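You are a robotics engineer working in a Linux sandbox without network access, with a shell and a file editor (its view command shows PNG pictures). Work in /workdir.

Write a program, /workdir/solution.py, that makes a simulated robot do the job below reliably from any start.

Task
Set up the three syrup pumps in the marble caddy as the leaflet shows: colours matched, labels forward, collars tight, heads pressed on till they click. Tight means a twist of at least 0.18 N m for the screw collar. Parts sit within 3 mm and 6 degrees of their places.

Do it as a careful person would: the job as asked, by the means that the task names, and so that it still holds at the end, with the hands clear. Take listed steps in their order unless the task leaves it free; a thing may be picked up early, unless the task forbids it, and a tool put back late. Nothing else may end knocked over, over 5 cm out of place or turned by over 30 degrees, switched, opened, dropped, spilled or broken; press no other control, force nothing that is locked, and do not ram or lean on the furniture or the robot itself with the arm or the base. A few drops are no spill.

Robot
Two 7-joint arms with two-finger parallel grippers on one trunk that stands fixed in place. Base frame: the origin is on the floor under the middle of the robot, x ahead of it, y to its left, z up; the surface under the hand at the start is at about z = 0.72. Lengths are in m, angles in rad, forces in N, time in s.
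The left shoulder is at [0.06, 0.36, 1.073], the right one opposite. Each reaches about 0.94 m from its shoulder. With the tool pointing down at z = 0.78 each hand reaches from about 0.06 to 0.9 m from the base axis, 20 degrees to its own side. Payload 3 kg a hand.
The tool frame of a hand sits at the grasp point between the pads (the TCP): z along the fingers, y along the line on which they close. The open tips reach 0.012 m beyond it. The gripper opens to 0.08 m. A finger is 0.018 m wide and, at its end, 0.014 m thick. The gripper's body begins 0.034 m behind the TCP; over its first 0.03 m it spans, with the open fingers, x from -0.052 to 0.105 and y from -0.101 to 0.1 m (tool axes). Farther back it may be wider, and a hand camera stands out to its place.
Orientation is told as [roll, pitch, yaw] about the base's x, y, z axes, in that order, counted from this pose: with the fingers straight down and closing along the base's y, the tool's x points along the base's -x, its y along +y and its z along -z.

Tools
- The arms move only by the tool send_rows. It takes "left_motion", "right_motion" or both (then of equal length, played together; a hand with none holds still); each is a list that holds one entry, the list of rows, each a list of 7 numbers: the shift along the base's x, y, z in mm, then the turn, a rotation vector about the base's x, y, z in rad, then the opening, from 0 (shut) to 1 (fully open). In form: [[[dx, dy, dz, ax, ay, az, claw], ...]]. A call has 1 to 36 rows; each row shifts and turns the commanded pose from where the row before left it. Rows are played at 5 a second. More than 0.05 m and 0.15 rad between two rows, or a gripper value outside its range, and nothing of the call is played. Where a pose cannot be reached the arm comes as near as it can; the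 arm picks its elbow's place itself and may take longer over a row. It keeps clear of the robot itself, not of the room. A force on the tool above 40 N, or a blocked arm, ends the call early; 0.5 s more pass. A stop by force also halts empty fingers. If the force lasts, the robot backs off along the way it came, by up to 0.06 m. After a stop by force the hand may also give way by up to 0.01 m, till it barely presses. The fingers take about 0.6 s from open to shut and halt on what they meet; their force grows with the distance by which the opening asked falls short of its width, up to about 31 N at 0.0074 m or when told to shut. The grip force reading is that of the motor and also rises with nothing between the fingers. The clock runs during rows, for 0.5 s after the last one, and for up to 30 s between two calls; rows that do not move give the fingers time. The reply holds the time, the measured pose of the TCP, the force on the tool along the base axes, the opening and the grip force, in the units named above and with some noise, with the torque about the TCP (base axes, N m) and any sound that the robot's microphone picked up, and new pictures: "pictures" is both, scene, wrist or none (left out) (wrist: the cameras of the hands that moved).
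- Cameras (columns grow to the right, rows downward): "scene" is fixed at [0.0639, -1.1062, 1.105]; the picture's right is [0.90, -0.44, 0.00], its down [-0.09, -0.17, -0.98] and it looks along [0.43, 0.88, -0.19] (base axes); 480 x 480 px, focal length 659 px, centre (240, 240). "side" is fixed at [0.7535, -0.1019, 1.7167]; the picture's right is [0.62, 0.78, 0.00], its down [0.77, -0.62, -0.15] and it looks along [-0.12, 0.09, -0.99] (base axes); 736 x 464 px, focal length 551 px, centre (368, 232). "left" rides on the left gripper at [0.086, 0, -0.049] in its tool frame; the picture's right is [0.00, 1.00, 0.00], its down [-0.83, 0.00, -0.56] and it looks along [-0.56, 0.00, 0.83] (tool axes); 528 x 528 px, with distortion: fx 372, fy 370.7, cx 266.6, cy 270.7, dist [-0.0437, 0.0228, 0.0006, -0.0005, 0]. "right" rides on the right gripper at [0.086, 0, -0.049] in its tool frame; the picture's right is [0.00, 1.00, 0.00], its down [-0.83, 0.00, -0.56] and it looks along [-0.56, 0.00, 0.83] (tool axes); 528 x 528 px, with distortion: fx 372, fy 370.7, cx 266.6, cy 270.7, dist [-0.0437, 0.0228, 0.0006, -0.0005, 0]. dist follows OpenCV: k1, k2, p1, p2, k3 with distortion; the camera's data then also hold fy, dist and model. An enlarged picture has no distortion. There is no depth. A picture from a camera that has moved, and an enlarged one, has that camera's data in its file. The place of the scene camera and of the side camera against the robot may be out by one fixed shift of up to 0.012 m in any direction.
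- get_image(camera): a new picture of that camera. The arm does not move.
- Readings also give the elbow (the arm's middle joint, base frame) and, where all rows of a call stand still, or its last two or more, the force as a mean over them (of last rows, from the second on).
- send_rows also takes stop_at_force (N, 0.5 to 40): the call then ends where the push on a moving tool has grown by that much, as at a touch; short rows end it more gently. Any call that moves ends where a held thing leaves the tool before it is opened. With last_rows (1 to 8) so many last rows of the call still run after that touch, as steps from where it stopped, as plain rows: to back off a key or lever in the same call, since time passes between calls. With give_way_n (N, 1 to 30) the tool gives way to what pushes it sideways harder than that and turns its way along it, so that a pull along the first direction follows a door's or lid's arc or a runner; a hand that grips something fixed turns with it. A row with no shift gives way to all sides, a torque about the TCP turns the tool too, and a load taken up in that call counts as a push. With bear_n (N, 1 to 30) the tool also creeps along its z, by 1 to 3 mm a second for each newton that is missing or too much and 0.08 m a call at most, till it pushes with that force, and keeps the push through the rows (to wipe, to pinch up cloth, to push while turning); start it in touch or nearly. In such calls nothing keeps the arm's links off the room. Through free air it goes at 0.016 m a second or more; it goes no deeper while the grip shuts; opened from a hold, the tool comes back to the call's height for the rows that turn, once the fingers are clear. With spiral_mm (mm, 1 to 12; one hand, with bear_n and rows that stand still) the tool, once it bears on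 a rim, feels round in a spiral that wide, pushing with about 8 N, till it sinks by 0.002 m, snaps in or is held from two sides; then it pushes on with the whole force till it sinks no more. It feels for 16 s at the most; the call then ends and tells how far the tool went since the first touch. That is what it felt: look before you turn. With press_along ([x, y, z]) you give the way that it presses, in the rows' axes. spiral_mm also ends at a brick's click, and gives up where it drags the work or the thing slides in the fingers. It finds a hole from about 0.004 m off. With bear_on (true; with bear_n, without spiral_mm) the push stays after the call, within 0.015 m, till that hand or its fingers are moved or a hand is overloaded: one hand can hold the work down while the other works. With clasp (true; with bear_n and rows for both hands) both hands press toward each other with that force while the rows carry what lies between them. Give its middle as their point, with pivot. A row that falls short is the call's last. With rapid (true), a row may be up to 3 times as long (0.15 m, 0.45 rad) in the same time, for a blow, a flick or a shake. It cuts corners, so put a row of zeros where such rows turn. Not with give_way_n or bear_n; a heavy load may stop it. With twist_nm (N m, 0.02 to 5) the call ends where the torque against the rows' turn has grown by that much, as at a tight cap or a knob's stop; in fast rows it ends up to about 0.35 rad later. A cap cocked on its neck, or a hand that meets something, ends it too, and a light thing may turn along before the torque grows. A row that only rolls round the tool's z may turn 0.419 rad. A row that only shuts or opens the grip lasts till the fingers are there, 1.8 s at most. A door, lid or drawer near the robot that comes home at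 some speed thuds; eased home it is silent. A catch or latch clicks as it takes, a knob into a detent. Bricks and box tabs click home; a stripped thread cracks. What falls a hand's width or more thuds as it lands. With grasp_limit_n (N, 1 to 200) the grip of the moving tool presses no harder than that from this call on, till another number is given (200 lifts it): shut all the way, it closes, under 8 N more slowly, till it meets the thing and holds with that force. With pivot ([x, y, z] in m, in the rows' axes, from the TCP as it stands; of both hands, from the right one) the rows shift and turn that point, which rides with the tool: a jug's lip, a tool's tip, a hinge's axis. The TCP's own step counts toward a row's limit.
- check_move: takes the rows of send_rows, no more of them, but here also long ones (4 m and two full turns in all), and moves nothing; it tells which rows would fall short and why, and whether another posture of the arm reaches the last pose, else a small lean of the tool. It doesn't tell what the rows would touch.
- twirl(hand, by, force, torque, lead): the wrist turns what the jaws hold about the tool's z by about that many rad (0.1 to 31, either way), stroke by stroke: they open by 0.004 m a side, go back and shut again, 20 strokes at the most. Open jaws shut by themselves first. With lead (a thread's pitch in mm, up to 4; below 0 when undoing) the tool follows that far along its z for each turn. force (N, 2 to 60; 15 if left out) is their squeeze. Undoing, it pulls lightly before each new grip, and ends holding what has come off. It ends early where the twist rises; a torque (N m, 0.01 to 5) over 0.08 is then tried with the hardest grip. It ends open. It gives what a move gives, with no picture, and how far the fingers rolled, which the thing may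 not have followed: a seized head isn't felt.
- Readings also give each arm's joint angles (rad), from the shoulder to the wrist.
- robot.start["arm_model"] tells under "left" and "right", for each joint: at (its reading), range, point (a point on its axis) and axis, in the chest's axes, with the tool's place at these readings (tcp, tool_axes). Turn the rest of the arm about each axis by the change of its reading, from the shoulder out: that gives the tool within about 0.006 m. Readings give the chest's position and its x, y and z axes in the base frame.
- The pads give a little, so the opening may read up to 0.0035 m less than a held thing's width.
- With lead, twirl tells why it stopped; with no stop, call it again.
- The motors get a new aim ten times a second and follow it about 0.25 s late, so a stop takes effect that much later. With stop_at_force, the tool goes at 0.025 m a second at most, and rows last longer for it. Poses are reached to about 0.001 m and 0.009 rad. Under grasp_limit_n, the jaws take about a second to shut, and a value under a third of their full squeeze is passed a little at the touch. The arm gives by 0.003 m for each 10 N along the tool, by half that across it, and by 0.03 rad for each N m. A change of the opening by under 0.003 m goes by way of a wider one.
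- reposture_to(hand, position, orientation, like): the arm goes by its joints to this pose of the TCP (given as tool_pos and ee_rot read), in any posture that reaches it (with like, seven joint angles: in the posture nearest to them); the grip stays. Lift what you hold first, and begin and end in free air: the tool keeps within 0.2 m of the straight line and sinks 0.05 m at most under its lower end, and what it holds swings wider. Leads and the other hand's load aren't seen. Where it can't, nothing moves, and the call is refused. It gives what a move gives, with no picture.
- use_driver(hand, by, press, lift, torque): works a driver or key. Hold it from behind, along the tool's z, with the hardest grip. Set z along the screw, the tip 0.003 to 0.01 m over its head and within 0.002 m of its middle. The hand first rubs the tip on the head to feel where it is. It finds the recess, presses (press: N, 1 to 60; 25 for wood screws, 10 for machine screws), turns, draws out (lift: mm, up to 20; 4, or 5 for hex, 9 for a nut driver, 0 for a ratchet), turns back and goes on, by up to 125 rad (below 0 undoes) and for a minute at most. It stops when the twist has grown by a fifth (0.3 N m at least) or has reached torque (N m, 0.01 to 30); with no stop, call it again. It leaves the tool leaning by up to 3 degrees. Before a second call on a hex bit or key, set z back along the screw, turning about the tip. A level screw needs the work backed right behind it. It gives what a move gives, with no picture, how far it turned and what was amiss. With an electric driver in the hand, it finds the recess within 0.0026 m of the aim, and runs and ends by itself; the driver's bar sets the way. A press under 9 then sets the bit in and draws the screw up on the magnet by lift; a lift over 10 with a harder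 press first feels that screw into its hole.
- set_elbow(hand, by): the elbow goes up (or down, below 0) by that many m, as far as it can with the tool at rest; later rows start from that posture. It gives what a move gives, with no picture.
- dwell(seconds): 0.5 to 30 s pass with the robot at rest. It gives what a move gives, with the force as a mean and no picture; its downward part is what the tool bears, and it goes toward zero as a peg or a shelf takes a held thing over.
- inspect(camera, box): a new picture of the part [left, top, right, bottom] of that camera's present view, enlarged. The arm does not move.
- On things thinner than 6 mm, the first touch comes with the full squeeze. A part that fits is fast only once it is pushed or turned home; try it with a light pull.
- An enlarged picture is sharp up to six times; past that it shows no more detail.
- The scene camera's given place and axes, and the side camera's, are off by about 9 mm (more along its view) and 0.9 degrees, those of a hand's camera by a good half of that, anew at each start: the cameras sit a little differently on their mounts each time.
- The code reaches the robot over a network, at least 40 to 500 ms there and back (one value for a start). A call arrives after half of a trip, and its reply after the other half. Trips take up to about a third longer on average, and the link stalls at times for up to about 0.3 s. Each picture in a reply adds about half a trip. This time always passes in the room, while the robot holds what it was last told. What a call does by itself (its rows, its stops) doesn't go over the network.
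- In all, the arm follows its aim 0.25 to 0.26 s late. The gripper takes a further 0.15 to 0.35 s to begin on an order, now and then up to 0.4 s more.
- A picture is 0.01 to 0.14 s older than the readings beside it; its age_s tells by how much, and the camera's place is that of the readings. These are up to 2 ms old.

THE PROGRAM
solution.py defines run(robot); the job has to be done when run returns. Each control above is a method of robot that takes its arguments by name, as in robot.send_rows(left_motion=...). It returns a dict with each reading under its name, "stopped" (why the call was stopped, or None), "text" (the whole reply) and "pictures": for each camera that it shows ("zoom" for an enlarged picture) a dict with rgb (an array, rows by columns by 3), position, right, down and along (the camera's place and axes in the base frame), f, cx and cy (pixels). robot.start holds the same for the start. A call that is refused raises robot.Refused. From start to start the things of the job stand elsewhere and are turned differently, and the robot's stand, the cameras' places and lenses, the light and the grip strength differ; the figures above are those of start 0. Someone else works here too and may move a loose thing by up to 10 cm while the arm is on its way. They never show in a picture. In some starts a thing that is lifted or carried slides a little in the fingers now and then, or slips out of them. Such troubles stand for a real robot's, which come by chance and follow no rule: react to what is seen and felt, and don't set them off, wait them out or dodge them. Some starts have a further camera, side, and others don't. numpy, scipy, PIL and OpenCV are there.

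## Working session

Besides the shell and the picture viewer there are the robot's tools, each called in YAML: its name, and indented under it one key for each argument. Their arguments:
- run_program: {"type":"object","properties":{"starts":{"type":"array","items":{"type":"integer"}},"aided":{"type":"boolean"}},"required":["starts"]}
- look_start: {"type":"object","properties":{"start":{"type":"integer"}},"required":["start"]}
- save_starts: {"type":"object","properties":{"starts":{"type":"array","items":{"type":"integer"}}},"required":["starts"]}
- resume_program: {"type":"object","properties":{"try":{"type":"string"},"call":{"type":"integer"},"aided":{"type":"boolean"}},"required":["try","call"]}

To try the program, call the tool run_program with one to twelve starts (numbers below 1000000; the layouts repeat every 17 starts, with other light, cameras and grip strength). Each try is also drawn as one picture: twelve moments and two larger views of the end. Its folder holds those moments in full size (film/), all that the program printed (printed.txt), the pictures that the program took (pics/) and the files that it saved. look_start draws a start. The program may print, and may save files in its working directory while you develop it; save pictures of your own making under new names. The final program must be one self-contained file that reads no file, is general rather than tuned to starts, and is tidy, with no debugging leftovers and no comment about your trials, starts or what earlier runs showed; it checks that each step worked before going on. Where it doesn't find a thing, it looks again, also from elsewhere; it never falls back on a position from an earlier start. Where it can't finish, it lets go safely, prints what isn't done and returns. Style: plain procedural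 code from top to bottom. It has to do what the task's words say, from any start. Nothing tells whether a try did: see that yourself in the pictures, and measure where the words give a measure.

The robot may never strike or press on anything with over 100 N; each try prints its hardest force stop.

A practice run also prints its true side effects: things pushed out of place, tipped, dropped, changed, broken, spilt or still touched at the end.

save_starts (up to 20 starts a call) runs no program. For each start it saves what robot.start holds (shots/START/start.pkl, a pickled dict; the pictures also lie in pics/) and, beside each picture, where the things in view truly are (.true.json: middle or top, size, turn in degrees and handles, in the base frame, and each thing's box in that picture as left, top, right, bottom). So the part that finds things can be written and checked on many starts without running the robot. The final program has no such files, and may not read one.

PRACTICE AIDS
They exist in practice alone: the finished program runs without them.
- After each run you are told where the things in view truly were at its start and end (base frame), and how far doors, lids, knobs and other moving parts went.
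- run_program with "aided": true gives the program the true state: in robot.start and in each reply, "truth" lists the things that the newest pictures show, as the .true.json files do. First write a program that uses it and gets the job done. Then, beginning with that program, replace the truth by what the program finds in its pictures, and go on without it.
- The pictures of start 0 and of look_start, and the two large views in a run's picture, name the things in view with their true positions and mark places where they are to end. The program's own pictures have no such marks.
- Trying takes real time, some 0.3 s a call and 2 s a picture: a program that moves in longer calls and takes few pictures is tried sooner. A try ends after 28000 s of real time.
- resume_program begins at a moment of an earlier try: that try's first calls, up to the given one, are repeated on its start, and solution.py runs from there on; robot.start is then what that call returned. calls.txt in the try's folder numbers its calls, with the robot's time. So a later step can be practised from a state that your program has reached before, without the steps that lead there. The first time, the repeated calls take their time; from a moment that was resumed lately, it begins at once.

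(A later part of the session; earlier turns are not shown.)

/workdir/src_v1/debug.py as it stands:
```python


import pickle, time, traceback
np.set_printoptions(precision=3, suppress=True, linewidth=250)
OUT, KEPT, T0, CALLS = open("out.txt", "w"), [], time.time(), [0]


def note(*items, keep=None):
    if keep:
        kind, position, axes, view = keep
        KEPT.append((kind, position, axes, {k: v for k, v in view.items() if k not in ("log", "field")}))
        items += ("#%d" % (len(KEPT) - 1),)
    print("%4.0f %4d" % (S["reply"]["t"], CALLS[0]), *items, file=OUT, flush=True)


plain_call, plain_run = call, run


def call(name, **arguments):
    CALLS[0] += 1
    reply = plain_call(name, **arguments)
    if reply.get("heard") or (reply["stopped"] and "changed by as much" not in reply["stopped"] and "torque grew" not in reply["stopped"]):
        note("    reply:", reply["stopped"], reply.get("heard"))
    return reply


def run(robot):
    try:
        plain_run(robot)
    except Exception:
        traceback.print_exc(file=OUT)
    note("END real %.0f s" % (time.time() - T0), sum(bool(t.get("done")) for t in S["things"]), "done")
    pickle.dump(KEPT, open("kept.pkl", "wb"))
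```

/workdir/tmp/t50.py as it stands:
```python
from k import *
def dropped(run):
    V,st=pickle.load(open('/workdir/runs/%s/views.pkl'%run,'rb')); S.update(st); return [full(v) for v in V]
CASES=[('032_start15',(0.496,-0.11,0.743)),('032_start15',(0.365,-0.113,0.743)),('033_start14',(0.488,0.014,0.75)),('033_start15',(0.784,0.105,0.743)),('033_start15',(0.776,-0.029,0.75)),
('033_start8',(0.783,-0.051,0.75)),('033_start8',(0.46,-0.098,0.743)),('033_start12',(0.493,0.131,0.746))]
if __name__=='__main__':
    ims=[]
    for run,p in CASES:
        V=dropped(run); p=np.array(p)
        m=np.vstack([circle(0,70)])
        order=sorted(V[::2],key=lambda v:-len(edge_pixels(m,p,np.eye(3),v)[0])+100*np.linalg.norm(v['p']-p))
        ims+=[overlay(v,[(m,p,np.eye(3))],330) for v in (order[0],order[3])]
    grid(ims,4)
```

```bash
cd /workdir; cat src/e_stock.py; cat src/debug.py
```

```text
# ---------------------------------------------------------------- Finding the parts and their colours

AREA = (0.24, 1.0, -0.55, 0.5)
RACK_FLOOR = 0.008
# How well a model has to match for a part to count as found anew, and as still being where it was.
FOUND = {"caddy": 0.6, "bottle": 0.62, "pump": 0.74, "collar": 0.92, "ring": 0.68, "head": 0.7,
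         "lying pump": 0.85, "lying bottle": 0.77, "edgewise bottle": 0.77,
         "lying collar": 0.8, "left-lying head": 0.7, "right-lying head": 0.7, "upturned collar": 0.8, "upturned head": 0.8}
PRESENT = 0.45
# How far a thing may be off in its turn, in rad for each m that it may be off sideways.
TURN_PER_SHIFT = {**dict.fromkeys(ROUND, 0), **dict.fromkeys(LONG, 12), "caddy": 6, "bottle": 20}


def survey():
    """Takes a pair of pictures at each station with each hand; the stations are shifted from one survey to the next."""
    views, (ahead, aside, turn) = [], STATION_SHIFTS[S["surveys"] % len(STATION_SHIFTS)]
    S["surveys"] += 1
    for hand in HANDS:
        S["claw"][hand] = 1.0
        for (x, y, z, pitch, yaw), shift in itertools.product(STATIONS, (-0.015, 0.015)):
            angles = np.array([0, pitch, -SIDE[hand] * (yaw + turn)])
            position = np.array([x + ahead, (y + aside) * SIDE[hand], z]) + matrix(angles)[:, 1] * shift
            go = move if S["hand"] == hand else travel
            views.append(make_view(hand, go(hand, position, angles, rest=3, pictures="wrist")))
    return views


def clear_views(thing, views):
    """The views without what stands between the camera and this thing."""
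    def hides(other, view):
        if other["kind"] == "caddy" or (other["pocket"] is not None and other["pocket"] == thing["pocket"]):
            return False
        nearer = np.linalg.norm((other["p"] - view["p"])[:2]) < np.linalg.norm((thing["p"] - view["p"])[:2])
        return nearer or thing["kind"] == "caddy"
    return [masked(view, [other for other in others(thing) if hides(other, view)]) for view in views]


def refit(thing, views, reach, lift=0.0):
    """Fits an upright thing anew, within about this reach sideways and this lift; gives its pose and score."""
    model, views = model_of(thing, views), clear_views(thing, views)
    turn = 0 if model is MOUTH else TURN_PER_SHIFT.get(thing["kind"], 35) * reach
    fits = [fit(model, thing["p"], spin(heading(thing["R"])), views, [reach * share, reach * share, lift, 0, 0, turn])
            for share in (0.4, 1)]
    return max(fits, key=lambda found: found[2])


def confirm(thing, views, reach):
    """Brings a thing's pose up to date from close views."""
    position, axes, score = refit(thing, views, reach)
    last = match(model_of(thing, views), position, axes, clear_views(thing, views[-1:]))
    note("  confirm", name(thing), "%.2f %.2f" % (score, last), position, "shift", (position - thing["p"]) * 1000, "%.1f" % np.degrees(wrap(heading(axes) - heading(thing["R"]))), keep=(thing["kind"], position, axes, views[-1]))
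    if min(score, last) < PRESENT:
        raise Trouble(name(thing) + " isn't where it was")
    thing.update(p=position, R=axes)


def new_thing(kind, position, axes, pocket=None):
    return {"kind": kind, "p": position, "R": axes, "pocket": pocket, "colour": None, "moves": 0, "fast": False}


def find(kind, number, views):
    """Adds the likeliest things of a kind that stand where nothing known does; gives how many are still missing."""
    def vacant(position):
        return height_map(S["things"], clutter=False)[cells(position)] == 0

    z, fits = S["table"] + (RACK_FLOOR if kind == "pump" else 0), []
    for position, axes in candidates(kind, views, z, AREA, 3 if kind == "caddy" else 10):
        if vacant(position):
            position, axes, score = refit(new_thing(kind, position, axes), views, 0.003, 0.001)
            fits.append((score, new_thing(kind, np.r_[position[:2], z], axes)))
    note("  find", kind, np.array(sorted((score for score, _ in fits), reverse=True)))
    for score, thing in sorted(fits, key=lambda pair: -pair[0]):
        if score > FOUND[kind] and len(loose(kind)) < number and vacant(thing["p"]):
            S["things"].append(thing)
    return number - len(loose(kind))


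def find_in_place(kind, views):
    """Adds a dropped part that has fallen into an empty place; tells whether there is one."""
    for pocket in empty_pockets(kind):
        thing = new_thing(kind, over(kind, pocket, REST[kind]), S["caddy"]["R"], pocket)
        note("  in place", kind, pocket, "%.2f" % refit(thing, views, 0.002, 0.001)[2])
        if support(kind, pocket) and refit(thing, views, 0.002, 0.001)[2] > FOUND[kind]:
            S["things"].append(thing)
            return True
    return False


def middle_of(values, otherwise):
    values = values[np.isfinite(values)]
    return np.median(values) if len(values) else otherwise


def shade(inside, around):
    """How light and warm a colour is against its surroundings, and how far its hue is from yellow toward red."""
    if np.isnan(inside).all():
        raise Trouble("a colour is not to be seen")
    red, green, blue = inside.T
    return (middle_of(red - blue, 0) + 2 * middle_of(red - around[:, 0], 0),
            math.atan2(middle_of(red - green, 0), middle_of(green - blue, 0)))


def ring_shade(ring, views):
    views = clear_views(ring, views)
    return shade(*(tints(circle(z, radius)[:, :3], UP, ring["p"], ring["R"], views)
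                   for z, radius in ((9, 16.5), (0, 30))))


def sort_colours(shades, colours):
    """Shares out the colours: chocolate is the darkest, and of the others vanilla is the yellower."""
    left, result = list(range(len(shades))), [1] * len(shades)
    note("  shades", np.array(shades).ravel())
    for colour, measure in ((0, 0), (2, 1)):
        if colour in colours:
            chosen = min(left, key=lambda i: shades[i][measure])
            result[chosen] = colour
            left.remove(chosen)
    return result


def pocket_colours(views):
    """The colours of the strips in front of the caddy's pockets."""
    caddy = S["caddy"]
    views, strip = clear_views(caddy, views), np.linspace(-18, 18, 7)
    shades = [shade(*(tints(patch(x + strip, [y], [34]), UP, caddy["p"], caddy["R"], views) for y in (-33, 33)))
              for x in POCKETS]
    return sort_colours(shades, range(3))


def view_from(point, outward):
    """Takes a picture of a point from above and from the given side."""
    position = np.r_[(point + 0.05 * outward)[:2], S["table"] + 0.22]
    pitches, yaws = (grid.ravel() for grid in np.meshgrid(PITCHES, YAWS))
    axes = Rotation.from_euler("xyz", np.c_[0 * yaws, pitches, yaws]).as_matrix() @ TOOL_DOWN
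    sight = position + axes @ CAMERA_PLACE - point
    sight /= np.linalg.norm(sight, axis=1)[:, None]
    awkward = (pitches / 0.4) ** 2 - 12 * sight @ outward + 30 * (1 + (sight * (axes @ CAMERA_AXIS)).sum(1))
    maps = obstacles(others())
    costs = np.array([pose_costs(hand, position + 0 * sight, pitches, yaws, 0.08, maps) + awkward + (hand != S["hand"])
                      for hand in HANDS])
    h, best = np.unravel_index(costs.argmin(), costs.shape)
    if costs.min() == np.inf:
        return []
    hand = HANDS[h]
    angles = [0, pitches[best], unwind(hand, position, yaws[best])]
    return [make_view(hand, travel(hand, position, angles, rest=3, pictures="wrist"))]


def label_tints(bottle, face, views):
    """The colours of a face where a label has its lower white, its upper white and its coloured band."""
    axes = bottle["R"] @ spin(face * np.pi / 2)
    return [tints(patch(np.linspace(-15, 15, 7), [-23.2], heights), [0, -1, 0], bottle["p"], axes, views)
            for heights in ([44, 47, 53], [64, 65, 66], [71, 72, 73])]


def label_signs(bottle, views):
    """For each face, from the front on, the step in blue from white to band; nan where it isn't seen."""
    faces = [label_tints(bottle, face, views) for face in range(4)]
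    return np.array([middle_of((white - band - 0.4 * np.maximum(low - white, 0))[:, 2], np.nan)
                     for low, white, band in faces])


def read_label(bottle, views):
    """Makes the labelled face the bottle's front, looking at doubtful faces from close by; gives the band's shade."""
    views = clear_views(bottle, views)
    signs = np.nan_to_num(label_signs(bottle, views), nan=0.1)
    for face in np.argsort(-signs):
        note("  label", signs)
        second, best = np.sort(signs)[-2:]
        if best > 0.27 and best - second > 0.2:
            break
        outward = -(bottle["R"] @ spin(face * np.pi / 2))[:, 1]
        close = clear_views(bottle, view_from(bottle["p"] + UP * 0.065 + outward * 0.023, outward))
        new_signs = label_signs(bottle, close)
        signs, views = np.where(np.isfinite(new_signs), new_signs, signs), views + close
    bottle["R"] = bottle["R"] @ spin(signs.argmax() * np.pi / 2)
    low, _, band = label_tints(bottle, 0, views)
    red, green, blue = (band - low).T
    return middle_of(red, -0.35), math.atan2(middle_of(red - green, 0.1), middle_of(green - blue, 0.3))


def check_stacks(stacked, old_caddy, views):
    """Takes the parts already fitted along with the caddy, and forgets those that are no longer on their stack."""
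    turn = S["caddy"]["R"] @ old_caddy["R"].T
    shifted = np.linalg.norm(S["caddy"]["p"] - old_caddy["p"]) + 0.1 * abs(heading(turn)) > 0.003
    for thing in stacked:
        if shifted:
            thing.update(p=S["caddy"]["p"] + turn @ (thing["p"] - old_caddy["p"]), R=turn @ thing["R"])
    S["things"] += stacked
    for pocket in range(3):
        for thing in filter(None, [placed(kind, pocket) for kind in STEPS[::-1]]):
            score = refit(thing, views, 0.002, 0.002)[2]
            note("  stack", name(thing), "%.2f" % score)
            if score > PRESENT:
                break
            S["things"] = others(thing)


def find_parts(views):
    """Finds the caddy and a loose part for each empty place."""
    stacked, old_caddy = [thing for thing in S["things"] if thing["pocket"] is not None], S["caddy"]
    S["things"] = []
    if find("caddy", 1, views[::2]):
        raise Trouble("the caddy is not to be seen")
    S["caddy"] = S["things"][0]
    if stacked and S["caddy"]["R"][:, 0] @ old_caddy["R"][:, 0] < 0:
        S["caddy"]["R"] = S["caddy"]["R"] @ spin(np.pi)
    if S["extent"] is None:
        S["table"] = refit(S["caddy"], views, 0.001, 0.002)[0][2]
        S["caddy"]["p"][2] = S["table"]
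        S["colours"] = pocket_colours(views)
    check_stacks(stacked, old_caddy or S["caddy"], views[::2])
    for kind in ("bottle", "pump", "collar", "ring", "head"):
        missing = len(empty_pockets(kind)) and find(kind, len(empty_pockets(kind)), views[::2])
        for lying in FALLEN:
            if missing and FALLEN[lying][0] == kind:
                missing = find(lying, missing, views[::2])
        if missing > 1 or (missing and not find_in_place(kind, views[::2])):
            raise Trouble("a %s is not to be seen" % kind)


def read_colours(views):
    for kind, measure in (("ring", ring_shade), ("bottle", read_label)):
        shades = [measure(thing, views) for thing in loose(kind)]
        wanted = [S["colours"][pocket] for pocket in empty_pockets(kind)]
        for thing, colour in zip(loose(kind), sort_colours(shades, wanted)):
            thing["colour"] = colour


def take_stock():
    """Looks the table over from many sides and finds the caddy, every part and whatever else stands about."""
    views = survey()
    if S["extent"] is None:
        calibrate(views)
    known = {"things": S["things"], "caddy": S["caddy"]}
    try:
        find_parts(views)
    except Trouble:
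        S.update(known)
        raise
    points, top = raised_points(views, S["table"]), height_map(S["things"], clutter=False)
    fringe = np.where(widened(top, 0.03)[cells(points)] > 0, S["table"] + 0.025, 0)
    S["clutter"] = points[points[:, 2] > np.maximum(widened(top, 0.016)[cells(points)] + 0.012, fringe)]
    if S["extent"] is None:
        places = np.array([thing["p"][:2] for thing in S["things"]])
        S["extent"] = places.min(0), places.max(0)
    if not fallen("bottle"):
        read_colours(views)
    note("stock", "table %.4f" % S["table"], S["colours"], *("\n   %s %s %.0f" % (name(thing), thing["p"] * 1000, np.degrees(heading(thing["R"]))) for thing in S["things"]))


import base64, pickle, time, traceback, zlib
np.set_printoptions(precision=3, suppress=True, linewidth=250)
LIMIT = 7000
RESUME = None
OUT, KEPT, T0, CALLS, SNAPS = open("out.txt", "w"), [], time.time(), [0], {}


def note(*items, keep=None):
    if keep:
        kind, position, axes, view = keep
        KEPT.append((kind, position, axes, {k: v for k, v in view.items() if k not in ("log", "field")}))
        items += ("#%d" % (len(KEPT) - 1),)
    print("%4.0f %4d" % (S["reply"]["t"], CALLS[0]), *items, file=OUT, flush=True)


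def snapshot():
    SNAPS[CALLS[0]] = zlib.compress(pickle.dumps({k: v for k, v in S.items() if k not in ("robot", "reply")}))


plain_call, plain_run, plain_transfer, plain_tighten, plain_stock, plain_recover = call, run, transfer, tighten, take_stock, put_back


def call(name, **arguments):
    CALLS[0] += 1
    if time.time() - T0 > LIMIT:
        raise SystemError("out of practice time")
    reply = plain_call(name, **arguments)
    if reply.get("heard") or (reply["stopped"] and "changed by as much" not in reply["stopped"] and "torque grew" not in reply["stopped"]):
        note("    reply:", reply["stopped"], reply.get("heard"))
    return reply


def transfer(*a):
    snapshot()
    plain_transfer(*a)


def tighten(*a):
    snapshot()
    plain_tighten(*a)


def take_stock():
    if RESUME and CALLS[0] == 0:
        S.update(pickle.loads(zlib.decompress(base64.b64decode(RESUME))))
    else:
        snapshot()
        plain_stock()


def put_back():
    snapshot()
    if S["hand"]:
        view = look(S["hand"])
        note("  scene", view["width"], tool(S["hand"]), keep=("caddy", np.zeros(3), np.eye(3), view))
    plain_recover()


def run(robot):
    try:
        plain_run(robot)
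    except Exception:
        traceback.print_exc(file=OUT)
    note("END real %.0f s cpu %.0f" % (time.time() - T0, time.process_time()), sum(bool(is_done(k, p)) for k in STEPS for p in range(3)), "done")
    pickle.dump(KEPT, open("kept.pkl", "wb"))
    pickle.dump(SNAPS, open("snaps.pkl", "wb"))
```

```bash
cd /workdir; cat src/f_job.py; cat tmp/x8.py
```

```text
# ---------------------------------------------------------------- The job

ROUNDS = 6
FULL_GRIP = 200
PITCH_OF_THREAD = 0.003
TWIST = 0.25
LIFT = {"pump": 0.11}
SLEEVES = ("ring", "collar", "head")
DOWNWARD = [0, 0, -1]


def shut_on(hand, thing, grip, force=FULL_GRIP):
    width = set_jaws(hand, 0, grasp_limit_n=force)
    note("  shut", width, S["reply"][hand + "_grasp_force"])
    if not -0.0045 < width - GRIPS[grip][0] < 0.003:
        set_jaws(hand, GRIPS[grip][0] + JAW_ROOM)
        raise Trouble("the fingers didn't close on " + name(thing))


def record_hold(hand, position, axes):
    """Keeps how the held part sits: its foot from the grasp point, the pitch at which it is upright, and its turn."""
    point, angles = tool(hand)
    local = matrix(angles).T @ axes
    pitch = -math.atan2(local[0, 2], local[2, 2])
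    turn = heading(matrix([0, pitch, 0]) @ local)
    S["hold"].update(offset=matrix(angles).T @ (position - point), pitch=pitch, turn=turn)


def carry(hand):
    """Brings the held part's pose up to date from the hand's."""
    (point, angles), hold = tool(hand), S["hold"]
    S["held"].update(p=point + matrix(angles) @ hold["offset"],
                     R=matrix(angles) @ matrix([0, -hold["pitch"], 0]) @ spin(hold["turn"]))
    return S["held"]["p"]


def holding(hand, foot, yaw):
    """The hand's pose that has the held part upright with its foot at a point."""
    angles = np.array([0, S["hold"]["pitch"], unwind(hand, foot, yaw)])
    return foot - matrix(angles) @ S["hold"]["offset"], angles


def check_hold(hand, view):
    """Makes sure that the part is still in the fingers and sees whether it has slid down; gives how well it shows."""
    thing = S["held"]
    if view["width"] < GRIPS[S["hold"]["grip"]][0] - 0.006:
        raise Trouble(name(thing) + " has slipped out of the fingers")
    model, foot = LIFTED_PUMP if thing["kind"] == "pump" else MODELS[thing["kind"]], carry(hand)
    slides, across = np.arange(-0.008, SLIDE, 0.0005), view["tool"][1][:, 1]
    scores = np.array([max(match(model, foot - UP * slide + across * side, thing["R"], [view])
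                           for side in (-0.0004, 0, 0.0004)) for slide in slides])
    firm = scores[abs(slides) < 0.0011].max()
    note("  hold %.1f %.2f %.2f" % (slides[scores.argmax()] * 1000, scores.max(), firm), view["width"], keep=(thing["kind"], foot - UP * slides[scores.argmax()], thing["R"], view))
    if scores.max() > max(1.2 * firm, PRESENT):
        note("  SLID")
        S["hold"]["offset"] -= matrix(tool(hand)[1]).T @ UP * slides[scores.argmax()]
        carry(hand)
    return scores.max()


def hover(hand, foot, yaw, go):
    """Brings the held part to a point, makes sure that it sits in the fingers as it should and gives the view."""
    options = {"stop_at_force": 5} if go is move else {}
    view = make_view(hand, go(hand, *holding(hand, foot, yaw), rest=3, pictures="wrist", **options))
    if check_hold(hand, view) < 0.35:
        raise Trouble(name(S["held"]) + " has shifted in the fingers")
    return view


def count_as_upright(thing):
    """Gives a fallen part the kind, the foot and the axes of an upright one."""
    kind, axes, foot = FALLEN[thing["kind"]]
    thing.update(kind=kind, p=thing["p"] + thing["R"] @ foot / 1000, R=thing["R"] @ axes)


def take(thing, plan):
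    """Looks at a part from close by and takes it; False if it stands so differently that the plan no longer fits."""
    hand, grip, kind = plan["hand"], plan["grip"], thing["kind"]
    pitch, yaw = plan["pitch"], unwind(hand, thing["p"], plan["pick_yaw"])
    angles, height = np.array([0, pitch, yaw]), grip_height(grip, pitch)
    was, was_heading = thing["p"], heading(thing["R"])
    S["claw"][hand] = (GRIPS[grip][0] + JAW_ROOM) / 0.08
    above = grip_spot(thing, grip, pitch, yaw) + UP * (height + 0.085)
    views = [make_view(hand, travel(hand, above, angles, rest=3, pictures="wrist"))]
    confirm(thing, views, 0.004)
    if np.linalg.norm(thing["p"] - was) > 0.004 or abs(wrap(heading(thing["R"]) - was_heading)) > 0.06:
        return False
    above = grip_spot(thing, grip, pitch, yaw) + UP * (HEIGHT[kind] + 0.017 + 0.009 * abs(pitch))
    views.append(make_view(hand, move(hand, above, angles, rest=3, stop_at_force=4, pictures="wrist")))
    confirm(thing, views, 0.0015)
    point = grip_spot(thing, grip, pitch, yaw) + UP * height
    if lower(hand, point + UP * 0.002, angles, 3, 0.008):
        raise Trouble("the fingers met something beside " + name(thing))
    settle(hand, point, angles, 0.0006)
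    note("  down", (tool(hand)[0] - point) * 1000, S["reply"][hand + "_force"])
    shut_on(hand, thing, grip, 10 if grip == "spout" else FULL_GRIP)
    S.update(held=thing, hold={"grip": grip, "origin": (point, angles)})
    off_middle = (thing["p"] - point) @ spin(yaw)[:, 1]
    if "upright" in plan:
        count_as_upright(thing)
    record_hold(hand, thing["p"], thing["R"])
    S["hold"]["offset"][1] = off_middle
    rise(hand, LIFT.get(kind, 0.02), rest=1, stop_at_force=10)
    carry(hand)
    return True


def let_go(hand):
    """Opens the fingers, draws them off upward and gives a view of the part that is left."""
    thing = S["held"]
    if thing:
        carry(hand)
        thing["R"] = spin(heading(thing["R"]))
    set_jaws(hand, S["reply"][hand + "_gripper_width"] + JAW_ROOM)
    S["held"] = None
    return [make_view(hand, rise(hand, 0.055, rest=3, stop_at_force=6, pictures="wrist"))]


def set_down(hand, foot, yaw):
    thing = S["held"]
    travel(hand, *holding(hand, foot + UP * 0.02, yaw))
    check_hold(hand, look(hand))
    lower(hand, *holding(hand, foot - UP * 0.006, yaw), 3.5, 0.008)
    note("  set down", (carry(hand) - foot) * 1000)
    views = let_go(hand)
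    thing["p"][2] = foot[2]
    confirm(thing, views, 0.004)


def hand_over(giver, spot, yaw):
    """Turns the held part over by passing it to the other hand, which faces the first with its fingers crosswise."""
    thing, taker = S["held"], HANDS[giver == HANDS[0]]
    middle = np.array([0.45, 0, S["table"] + 0.38])
    back = {hand: np.array([0, SIDE[hand], 0]) for hand in HANDS}
    level = {hand: SIDE[hand] * np.array([-np.pi / 2, np.pi / 4, 0]) for hand in HANDS}
    travel(giver, middle + 0.25 * back[giver], np.zeros(3))
    check_hold(giver, look(giver))
    try:
        settle(giver, middle, level[giver], 0.001)
        carry(giver)
        upright = dict(thing)
        count_as_upright(upright)
        width = GRIPS[upright["kind"]][0]
        point = upright["p"] + upright["R"][:, 2] * grip_height(upright["kind"], 0)
        S["claw"][taker] = (width + JAW_ROOM) / 0.08
        settle(taker, point + 0.05 * back[taker], level[taker], 0.001)
        note("  facing", [(tool(hand), S["reply"][hand + "_joint angles"], S["reply"][hand + "_elbow"]) for hand in HANDS], keep=(upright["kind"], upright["p"], upright["R"], look(taker)))
        move(taker, point, level[taker], stop_at_force=4)
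        settle(taker, point, level[taker], 0.001)
        shut_on(taker, thing, upright["kind"])
        note("  both", [(tool(hand), S["reply"][hand + "_force"]) for hand in HANDS], call("get_image", camera="scene") and None, keep=(upright["kind"], upright["p"], upright["R"], look(taker)))
        set_jaws(giver, width + JAW_ROOM)
        thing.update(upright)
        S["hand"], S["hold"]["grip"] = taker, thing["kind"]
        record_hold(taker, thing["p"], thing["R"])
        S["hold"]["origin"] = holding(taker, spot, yaw)
    finally:
        idle = giver if S["hand"] == taker else taker
        move(idle, tool(idle)[0] + 0.06 * back[idle], tool(idle)[1])
        move(idle, np.multiply(PARK, [1, SIDE[idle], 1]), np.zeros(3))
        move(S["hand"], middle + 0.25 * back[S["hand"]], np.zeros(3))
        note("  apart", [(tool(hand), S["reply"][hand + "_joint angles"]) for hand in HANDS])
    carry(taker)
    set_down(taker, spot, yaw)


def aim(hand, pocket, yaw):
    """Holds the part over its place and measures that from two heights; gives the yaw that has it facing forward."""
    thing, views = S["held"], []
    kind = thing["kind"]
    below = support(kind, pocket)
    for gap, go in ((0.04, travel), (0.011, move)):
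        yaw = heading(S["caddy"]["R"]) - S["hold"]["turn"] if kind in FACING else yaw
        view = masked(hover(hand, over(kind, pocket, ENTRY[kind] + gap), yaw, go), [thing])
        note("  shown", len(edge_pixels(model_of(below, [view]), below["p"], below["R"], view)[0]))
        if len(edge_pixels(model_of(below, [view]), below["p"], below["R"], view)[0]) > 35:
            views.append(view)
            confirm(below, views, 0.002)
    return heading(S["caddy"]["R"]) - S["hold"]["turn"] if kind in FACING else yaw


def descend(hand, pocket, yaw, shift):
    """Lowers the held part along the axis of its place, slowly where the fit gets narrow, till it meets something."""
    kind = S["held"]["kind"]
    for height, step in ((NARROW[kind] + 0.004, 0.018), (REST[kind] - 0.006, 0.003)):
        position, angles = holding(hand, over(kind, pocket, height) + shift, yaw)
        settle(hand, np.r_[position[:2], tool(hand)[0][2]], angles, 0.0004)
        if lower(hand, position, angles, 3.5, step):
            return


def is_seated(hand):
    note("  left %.1f" % ((carry(hand)[2] - S["table"] - REST[S["held"]["kind"]]) * 1000))
    return carry(hand)[2] < S["table"] + REST[S["held"]["kind"]] + 0.0025


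def feel_edge(hand):
    """Presses the held part on what it has met; gives the way from its axis to the spot where it touches."""
    readings = [send(hand, STILL * 3, bear_n=7, press_along=DOWNWARD, bear_on=True)]
    readings += [call("dwell", seconds=0.5) for _ in range(3)]
    force, torque = (np.mean([reading[hand + key] for reading in readings], 0) for key in ("_force", "_ft_torque"))
    torque -= np.cross(carry(hand) - tool(hand)[0], force)
    way = np.cross(UP, torque)
    note("  edge", way / 7 * 1000, force)
    return way / (np.linalg.norm(way) + 1e-6)


def insert(hand, pocket, yaw):
    """Lowers the held part into its place; where it lands on an edge it steps off it, or backs out and looks again."""
    thing = S["held"]
    kind = thing["kind"]
    for _ in range(3):
        yaw, shift = aim(hand, pocket, yaw), np.zeros(3)
        for _ in range(7):
            descend(hand, pocket, yaw, shift)
            note("  insert", shift[:2] * 1000, (carry(hand) - over(kind, pocket, 0))[:2] * 1000)
            if is_seated(hand):
                return
            check_hold(hand, look(hand))
            if is_seated(hand):
                return
            shift += feel_edge(hand) * (0.0007 if kind in SLEEVES else -0.001)
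            if is_seated(hand):
                return
            point, angles = tool(hand)
            settle(hand, point + UP * 0.002, angles, 0.0007)
            note("  lifted", (tool(hand)[0] - point) * 1000, S["reply"][hand + "_force"])
        rise(hand, S["table"] + ENTRY[kind] + 0.02 - carry(hand)[2], rest=1, stop_at_force=15)
    raise Trouble(name(thing) + " doesn't go into its place")


def swivel(hand, angle, step, lead=0.0, **options):
    """Turns the hand about the upright through its grasp point, rising by the lead for each turn."""
    count = max(math.ceil(abs(angle) / step), 1)
    return send(hand, [[0, 0, 1000 * lead * angle / (2 * np.pi) / count, 0, 0, angle / count]] * count, **options)


def reach_round(hand, thing, angles):
    """Brings the open fingers down round a fitted part."""
    kind = thing["kind"]
    S["claw"][hand] = (GRIPS[kind][0] + JAW_ROOM) / 0.08
    point = thing["p"] + UP * grip_height(kind, angles[1])
    confirm(thing, [make_view(hand, travel(hand, point + UP * 0.06, angles, rest=3, pictures="wrist"))], 0.002)
    point = thing["p"] + UP * grip_height(kind, angles[1])
    if lower(hand, point, angles, 4, 0.015):
        raise Trouble("the fingers met something beside " + name(thing))
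    settle(hand, point, angles, 0.0008)


def tighten(collar):
    """Screws a collar down stroke by stroke, till a slow stroke with a fresh grip meets the twist asked."""
    hand, pitch, first, last = best_stroke(collar)
    note(" tighten", hand, pitch, first, last)
    reach_round(hand, collar, np.array([0, pitch, first]))
    turned, tight = 0.0, 0
    while tight < 2:
        if turned > 24:
            raise Trouble(name(collar) + " doesn't get tight")
        shut_on(hand, collar, "collar")
        yaw = tool(hand)[1][2]
        if tight:
            stop = swivel(hand, max(last - yaw, -0.8), 0.03, twist_nm=TWIST)["stopped"]
        else:
            stop = swivel(hand, last - yaw, 0.12, PITCH_OF_THREAD, twist_nm=TWIST)["stopped"]
        point, angles = tool(hand)
        turned += yaw - angles[2]
        note("  stroke %.2f" % turned, stop, (point - collar["p"]) * 1000, S["reply"][hand + "_force"], S["reply"][hand + "_ft_torque"])
        if stop and "torque" not in stop:
            raise Trouble("the hand met something while turning " + name(collar))
        tight = tight + 1 if stop else 0
        height = collar["p"][2] - PITCH_OF_THREAD * (yaw - angles[2]) / (2 * np.pi)
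        collar["p"] = np.r_[(collar["p"] + point)[:2] / 2, max(height, S["table"] + DONE["collar"])]
        if tight < 2:
            set_jaws(hand, GRIPS["collar"][0] + 0.012)
            swivel(hand, first - angles[2], 0.14)
            settle(hand, collar["p"] + UP * grip_height("collar", pitch), np.array([0, pitch, first]), 0.0008)
    see_seated(collar, let_go(hand))


def see_seated(thing, views):
    """Makes sure by its height that a collar or a head is right down."""
    kind = thing["kind"]
    thing["p"][2] = S["table"] + DONE[kind]
    position, _, score = refit(thing, views, 0.001, 0.003)
    note("  seated", "%.2f" % score, (position - thing["p"]) * 1000)
    if score < PRESENT or position[2] > thing["p"][2] + 0.003:
        thing["p"][2] = S["table"] + REST[kind]
        raise Trouble(name(thing) + " isn't right down")
    confirm(thing, views, 0.0015)


def press(hand):
    """Presses the gripped head down, harder and harder, till it clicks."""
    for force in (17, 23, 30):
        heard = str(send(hand, STILL * 8, bear_n=force, press_along=DOWNWARD).get("heard"))
        note("  press", force, heard, "z %.1f" % ((tool(hand)[0][2] - S["table"]) * 1000), S["reply"][hand + "_force"])
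        if "snap" in heard or "click" in heard:
            break
    send(hand, STILL * 4, bear_n=2, press_along=DOWNWARD)


def askew(head):
    return wrap(heading(head["R"]) - heading(S["caddy"]["R"]))


def press_on(head):
    """Grips a head on its stem square to its spout, turns the spout to the front and presses the head home."""
    costs = site_costs("head", head["p"], outside(head["pocket"])) + 6 * np.cos(YAWS - heading(head["R"])) ** 2
    costs[HANDS.index(S["hand"] or "right")] -= 1
    h, i, j = np.unravel_index(costs.argmin(), costs.shape)
    if costs.min() == np.inf:
        raise Trouble("there is no room to press " + name(head))
    hand = HANDS[h]
    for limit in np.radians((3, 4, 5.5)):
        reach_round(hand, head, np.array([0, PITCHES[i], unwind(hand, head["p"], YAWS[j])]))
        shut_on(hand, head, "head")
        yaw = tool(hand)[1][2]
        swivel(hand, -askew(head), 0.03, twist_nm=0.12)
        head["R"] = spin(tool(hand)[1][2] - yaw) @ head["R"]
        note("  turned %.1f" % np.degrees(tool(hand)[1][2] - yaw), S["reply"]["stopped"])
        if head["p"][2] > S["table"] + DONE["head"] + 0.002:
            press(hand)
        see_seated(head, let_go(hand))
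        note("  askew %.1f" % np.degrees(askew(head)))
        if abs(askew(head)) < limit:
            return
    raise Trouble(name(head) + " doesn't face forward")


def fit_part(hand, pocket, yaw):
    thing = S["held"]
    kind = thing["kind"]
    insert(hand, pocket, yaw)
    thing["pocket"] = pocket
    views = let_go(hand)
    thing["p"][2] = S["table"] + REST[kind]
    confirm(thing, views, 0.002)
    note("  placed", (thing["p"] - over(kind, pocket, 0))[:2] * 1000, "%.1f" % np.degrees(askew(thing)))


def transfer(thing, plan):
    """Takes a part and brings it to a free spot or into its place."""
    note("transfer", name(thing), thing["p"], {key: np.round(value, 2).tolist() if isinstance(value, (float, np.ndarray)) else value for key, value in plan.items()})
    if plan["cost"] == np.inf:
        raise Trouble("there is no room to take " + name(thing))
    if take(thing, plan):
        if "spot" in plan:
            thing["moves"] += 1
            set_down(plan["hand"], plan["spot"], plan["place_yaw"])
            if "upright" in plan:
                take_stock()
        else:
            fit_part(plan["hand"], plan["pocket"], plan["place_yaw"])


def is_done(kind, pocket):
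    return placed(kind, pocket) and (kind not in FASTENED or placed(kind, pocket)["fast"])


def do_job():
    """Takes stock, clears away what would get out of reach, and then works through the steps."""
    take_stock()
    for _ in range(15):
        thing = next_to_clear()
        if not thing:
            break
        transfer(thing, aside_plan(thing, seat_costs(thing, 1)))
    for kind in STEPS:
        for _ in range(20):
            for pocket in range(3):
                if placed(kind, pocket) and not is_done(kind, pocket):
                    (tighten if kind == "collar" else press_on)(placed(kind, pocket))
                    placed(kind, pocket)["fast"] = True
            if not empty_pockets(kind):
                break
            transfer(*next_transfer(kind))


def still_holding():
    return S["held"] and look(S["hand"])["width"] > GRIPS[S["hold"]["grip"]][0] - 0.006


def put_back():
    """Brings what the hand still holds back to where it was taken."""
    if still_holding():
        hand, (point, angles) = S["hand"], S["hold"]["origin"]
        carry(hand)
        travel(hand, point + UP * (LIFT.get(S["hold"]["grip"], 0.02) + SLIDE), angles)
        lower(hand, point, angles, 3.5, 0.008)


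def put_aside():
    if still_holding():
        carry(S["hand"])
        set_down(S["hand"], free_spots(S["held"], S["held"]["kind"])[0][0], tool(S["hand"])[1][2])


def withdraw():
    """Lets go and lifts the hand clear."""
    hand, S["held"] = S["hand"], None
    if hand:
        if S["claw"][hand] == 0:
            set_jaws(hand, S["reply"][hand + "_gripper_width"] + JAW_ROOM)
        rise(hand, max(S["table"] + 0.25 - tool(hand)[0][2], 0.01))


def attempt(step):
    """Runs a step; tells whether it went through."""
    try:
        step()
    except (Trouble, S["robot"].Refused, ValueError, LookupError, cv2.error) as trouble:
        print(trouble)
        note("TROUBLE", trouble, "" if isinstance(trouble, Trouble) else traceback.format_exc())
        return False
    return True


def run(robot):
    S.update(robot=robot, reply=robot.start, claw=dict.fromkeys(HANDS, 1.0), hand="left", held=None, hold=None,
             mount=dict.fromkeys(HANDS, np.zeros(6)), table=0.72, things=[], caddy=None, colours=None,
             clutter=np.zeros((0, 3)), extent=None, surveys=0)
    for _ in range(ROUNDS):
        if attempt(do_job):
            break
        if not attempt(put_back):
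            attempt(put_aside)
        attempt(withdraw)
    attempt(park)
    for kind, pocket in itertools.product(STEPS, range(3)):
        if not is_done(kind, pocket):
            print("not done: the %s in pocket %d" % (kind, pocket + 1))


def flip_part(thing, h):
    kind = thing["kind"]
    picks = pick_costs(thing, kind, others())[h, 6] + 50 * abs(np.cos(YAWS - heading(thing["R"]))) * (kind == "head")
    j = picks.argmin()
    if picks.min() > 8:
        return False
    yaw = YAWS[j]
    if kind == "head":
        yaw = heading(thing["R"]) + np.pi / 2 * np.sign(np.sin(yaw - heading(thing["R"])))
    plan = {"hand": HANDS[h], "pitch": 0.0, "grip": kind, "pick_yaw": yaw}
    if not (take(thing, plan) or take(thing, plan)):
        return False
    spot = free_spots(dict(thing, kind="ring", p=np.array([0.5, 0, 0.72])), "ring")[0][0]
    costs = site_costs(kind, spot, others())[1 - h, 6]
    _, axes, foot = FALLEN["upturned " + kind]
    FALLEN[kind] = ("upturned " + kind, axes.T, foot)
    try:
        hand_over(HANDS[h], spot, YAWS[costs.argmin()])
    finally:
        del FALLEN[kind]
    note("FLIPPED", name(thing), thing["p"], np.degrees(heading(thing["R"])))
    return True


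def drop_part(thing, rng):
    kind = thing["kind"]
    picks = pick_costs(thing, kind, others()) + (PITCHES[:, None] / 0.3) ** 2
    h, i, j = np.unravel_index(picks.argmin(), picks.shape)
    if picks.min() > 8:
        return
    plan = {"hand": HANDS[h], "pitch": PITCHES[i], "grip": kind, "pick_yaw": YAWS[j]}
    if not (take(thing, plan) or take(thing, plan)):
        return
    hand = HANDS[h]
    spot = free_spots(dict(thing, kind="ring", p=np.array([0.55, -0.15, 0.72])), "ring")[0][0]
    position, angles = holding(hand, spot + UP * rng.uniform(0.12, 0.2), bearing(hand, spot))
    travel(hand, position, angles)
    tilt = np.array([rng.uniform(0.15, 0.7) * rng.choice([-1, 1]), rng.uniform(-0.3, 0.3) - 0.5 * angles[1], 0])
    move(hand, position, angles + tilt)
    set_jaws(hand, 0.07)
    note("DROP", name(thing), spot, position[2], tilt)
    call("dwell", seconds=3.0)
    S["held"] = None
    move(hand, position + UP * 0.03, angles)
    thing.update(p=spot, R=np.eye(3))
    note("  landed", keep=(kind, spot, np.eye(3), look(hand)))
    S["things"].append(new_thing("bottle", spot, np.eye(3)))


def guarded(step, *a):
    try:
        return step(*a)
    except Trouble as trouble:
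        note("TROUBLE", trouble)
        attempt(put_back)
        attempt(withdraw)
        return True


def do_job():
    take_stock()
    rng = np.random.default_rng(int(S["reply"]["t"] * 100))
    h = rng.integers(2)
    for kind in ("head", "collar"):
        h = 1 - h
        for thing in loose(kind):
            if guarded(flip_part, thing, h):
                break
    for thing in loose("head") + loose("collar"):
        guarded(drop_part, thing, rng)
    views = survey()
    pickle.dump(([{k: v for k, v in view.items() if k not in ("log", "field")} for view in views], {k: v for k, v in S.items() if k not in ("robot", "reply")}), open("views.pkl", "wb"))


ROUNDS = 1
```

```bash
cd /workdir; cat tmp/t60.py; cat tmp/ed.py; cat tmp/log.sh; ls runs | tail -12; for s in 0 8 14 16; do tail -1 runs/039_start$s/out.txt; done
```

```text
from t50 import *
CASES=[('039_start0','c',(0.409,-0.189,0.729)),('039_start0','h',(0.376,-0.534,0.732)),('039_start0','c',(0.456,0.08,0.729)),('039_start0','h',(0.414,0.217,0.729)),('039_start0','c',(0.459,-0.034,0.738)),('039_start0','h',(0.398,-0.12,0.729)),
('039_start8','c',(0.394,-0.293,0.729)),('039_start8','h',(0.413,-0.21,0.732)),('039_start8','c',(0.536,-0.212,0.729)),('039_start8','h',(0.613,-0.225,0.732)),('039_start8','c',(0.476,-0.057,0.729)),('039_start8','h',(0.482,-0.342,0.729)),
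('039_start16','c',(0.647,-0.167,0.748)),('039_start16','h',(0.333,-0.488,0.729)),('039_start16','c',(0.374,0.169,0.729)),('039_start16','h',(0.376,-0.283,0.732)),('039_start16','h',(0.376,-0.48,0.729)),
('039_start14','c',(0.546,-0.27,0.729)),('039_start14','c',(0.382,-0.216,0.729)),('039_start14','h',(0.391,-0.331,0.747)),('039_start14','h',(0.406,-0.044,0.732))]
if __name__=='__main__':
    ims=[]; last=None
    for run,k,p in CASES:
        if run!=last: V=None; V,st=pickle.load(open('/workdir/runs/%s/views.pkl'%run,'rb')); last=run
        p=np.array(p); m=np.vstack([circle(0,32)])[::8]
        order=sorted(V,key=lambda v:-10*len(edge_pixels(m,p,np.eye(3),v)[0])+100*np.linalg.norm(v['p']-p))
        ims.append(overlay(order[0],[(m,p,np.eye(3))],220))
    grid(ims,6)
class F:
    def __init__(s,n):
        import glob; s.p=glob.glob('/workdir/src/%s*.py'%n)[0]; s.t=open(s.p).read()
    def rep(s,a,b):
        assert s.t.count(a)==1,(s.t.count(a),a); s.t=s.t.replace(a,b); return s
    def func(s,name,new):
        import re
        m=re.search(r'^def %s\(.*?(?=^\S|\Z)'%name,s.t[:],re.S|re.M); i=s.t.index('def %s('%name)
        m=re.compile(r'\n\n\n(?=\S)').search(s.t,i); j=m.start() if m else len(s.t.rstrip('\n'))
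        s.t=s.t[:i]+new.strip('\n')+s.t[j:]; return s
    def save(s): open(s.p,'w').write(s.t)
# usage: log.sh run pattern width
for d in /workdir/runs/$1*; do echo "== $(basename $d)"; grep -E "^ *[0-9]+ +[0-9]+ " $d/out.txt | grep -E "$2" | cut -c1-${3:-170}; done
037_start86
037_start88
037_start89
037_start95
038_start0
038_start15
038_start16
038_start8
039_start0
039_start14
039_start16
039_start8
 663  228 END real 796 s cpu 43 0 done
 647  250 END real 827 s cpu 41 0 done
 584  207 END real 736 s cpu 42 0 done
 656  239 END real 858 s cpu 41 0 done
```

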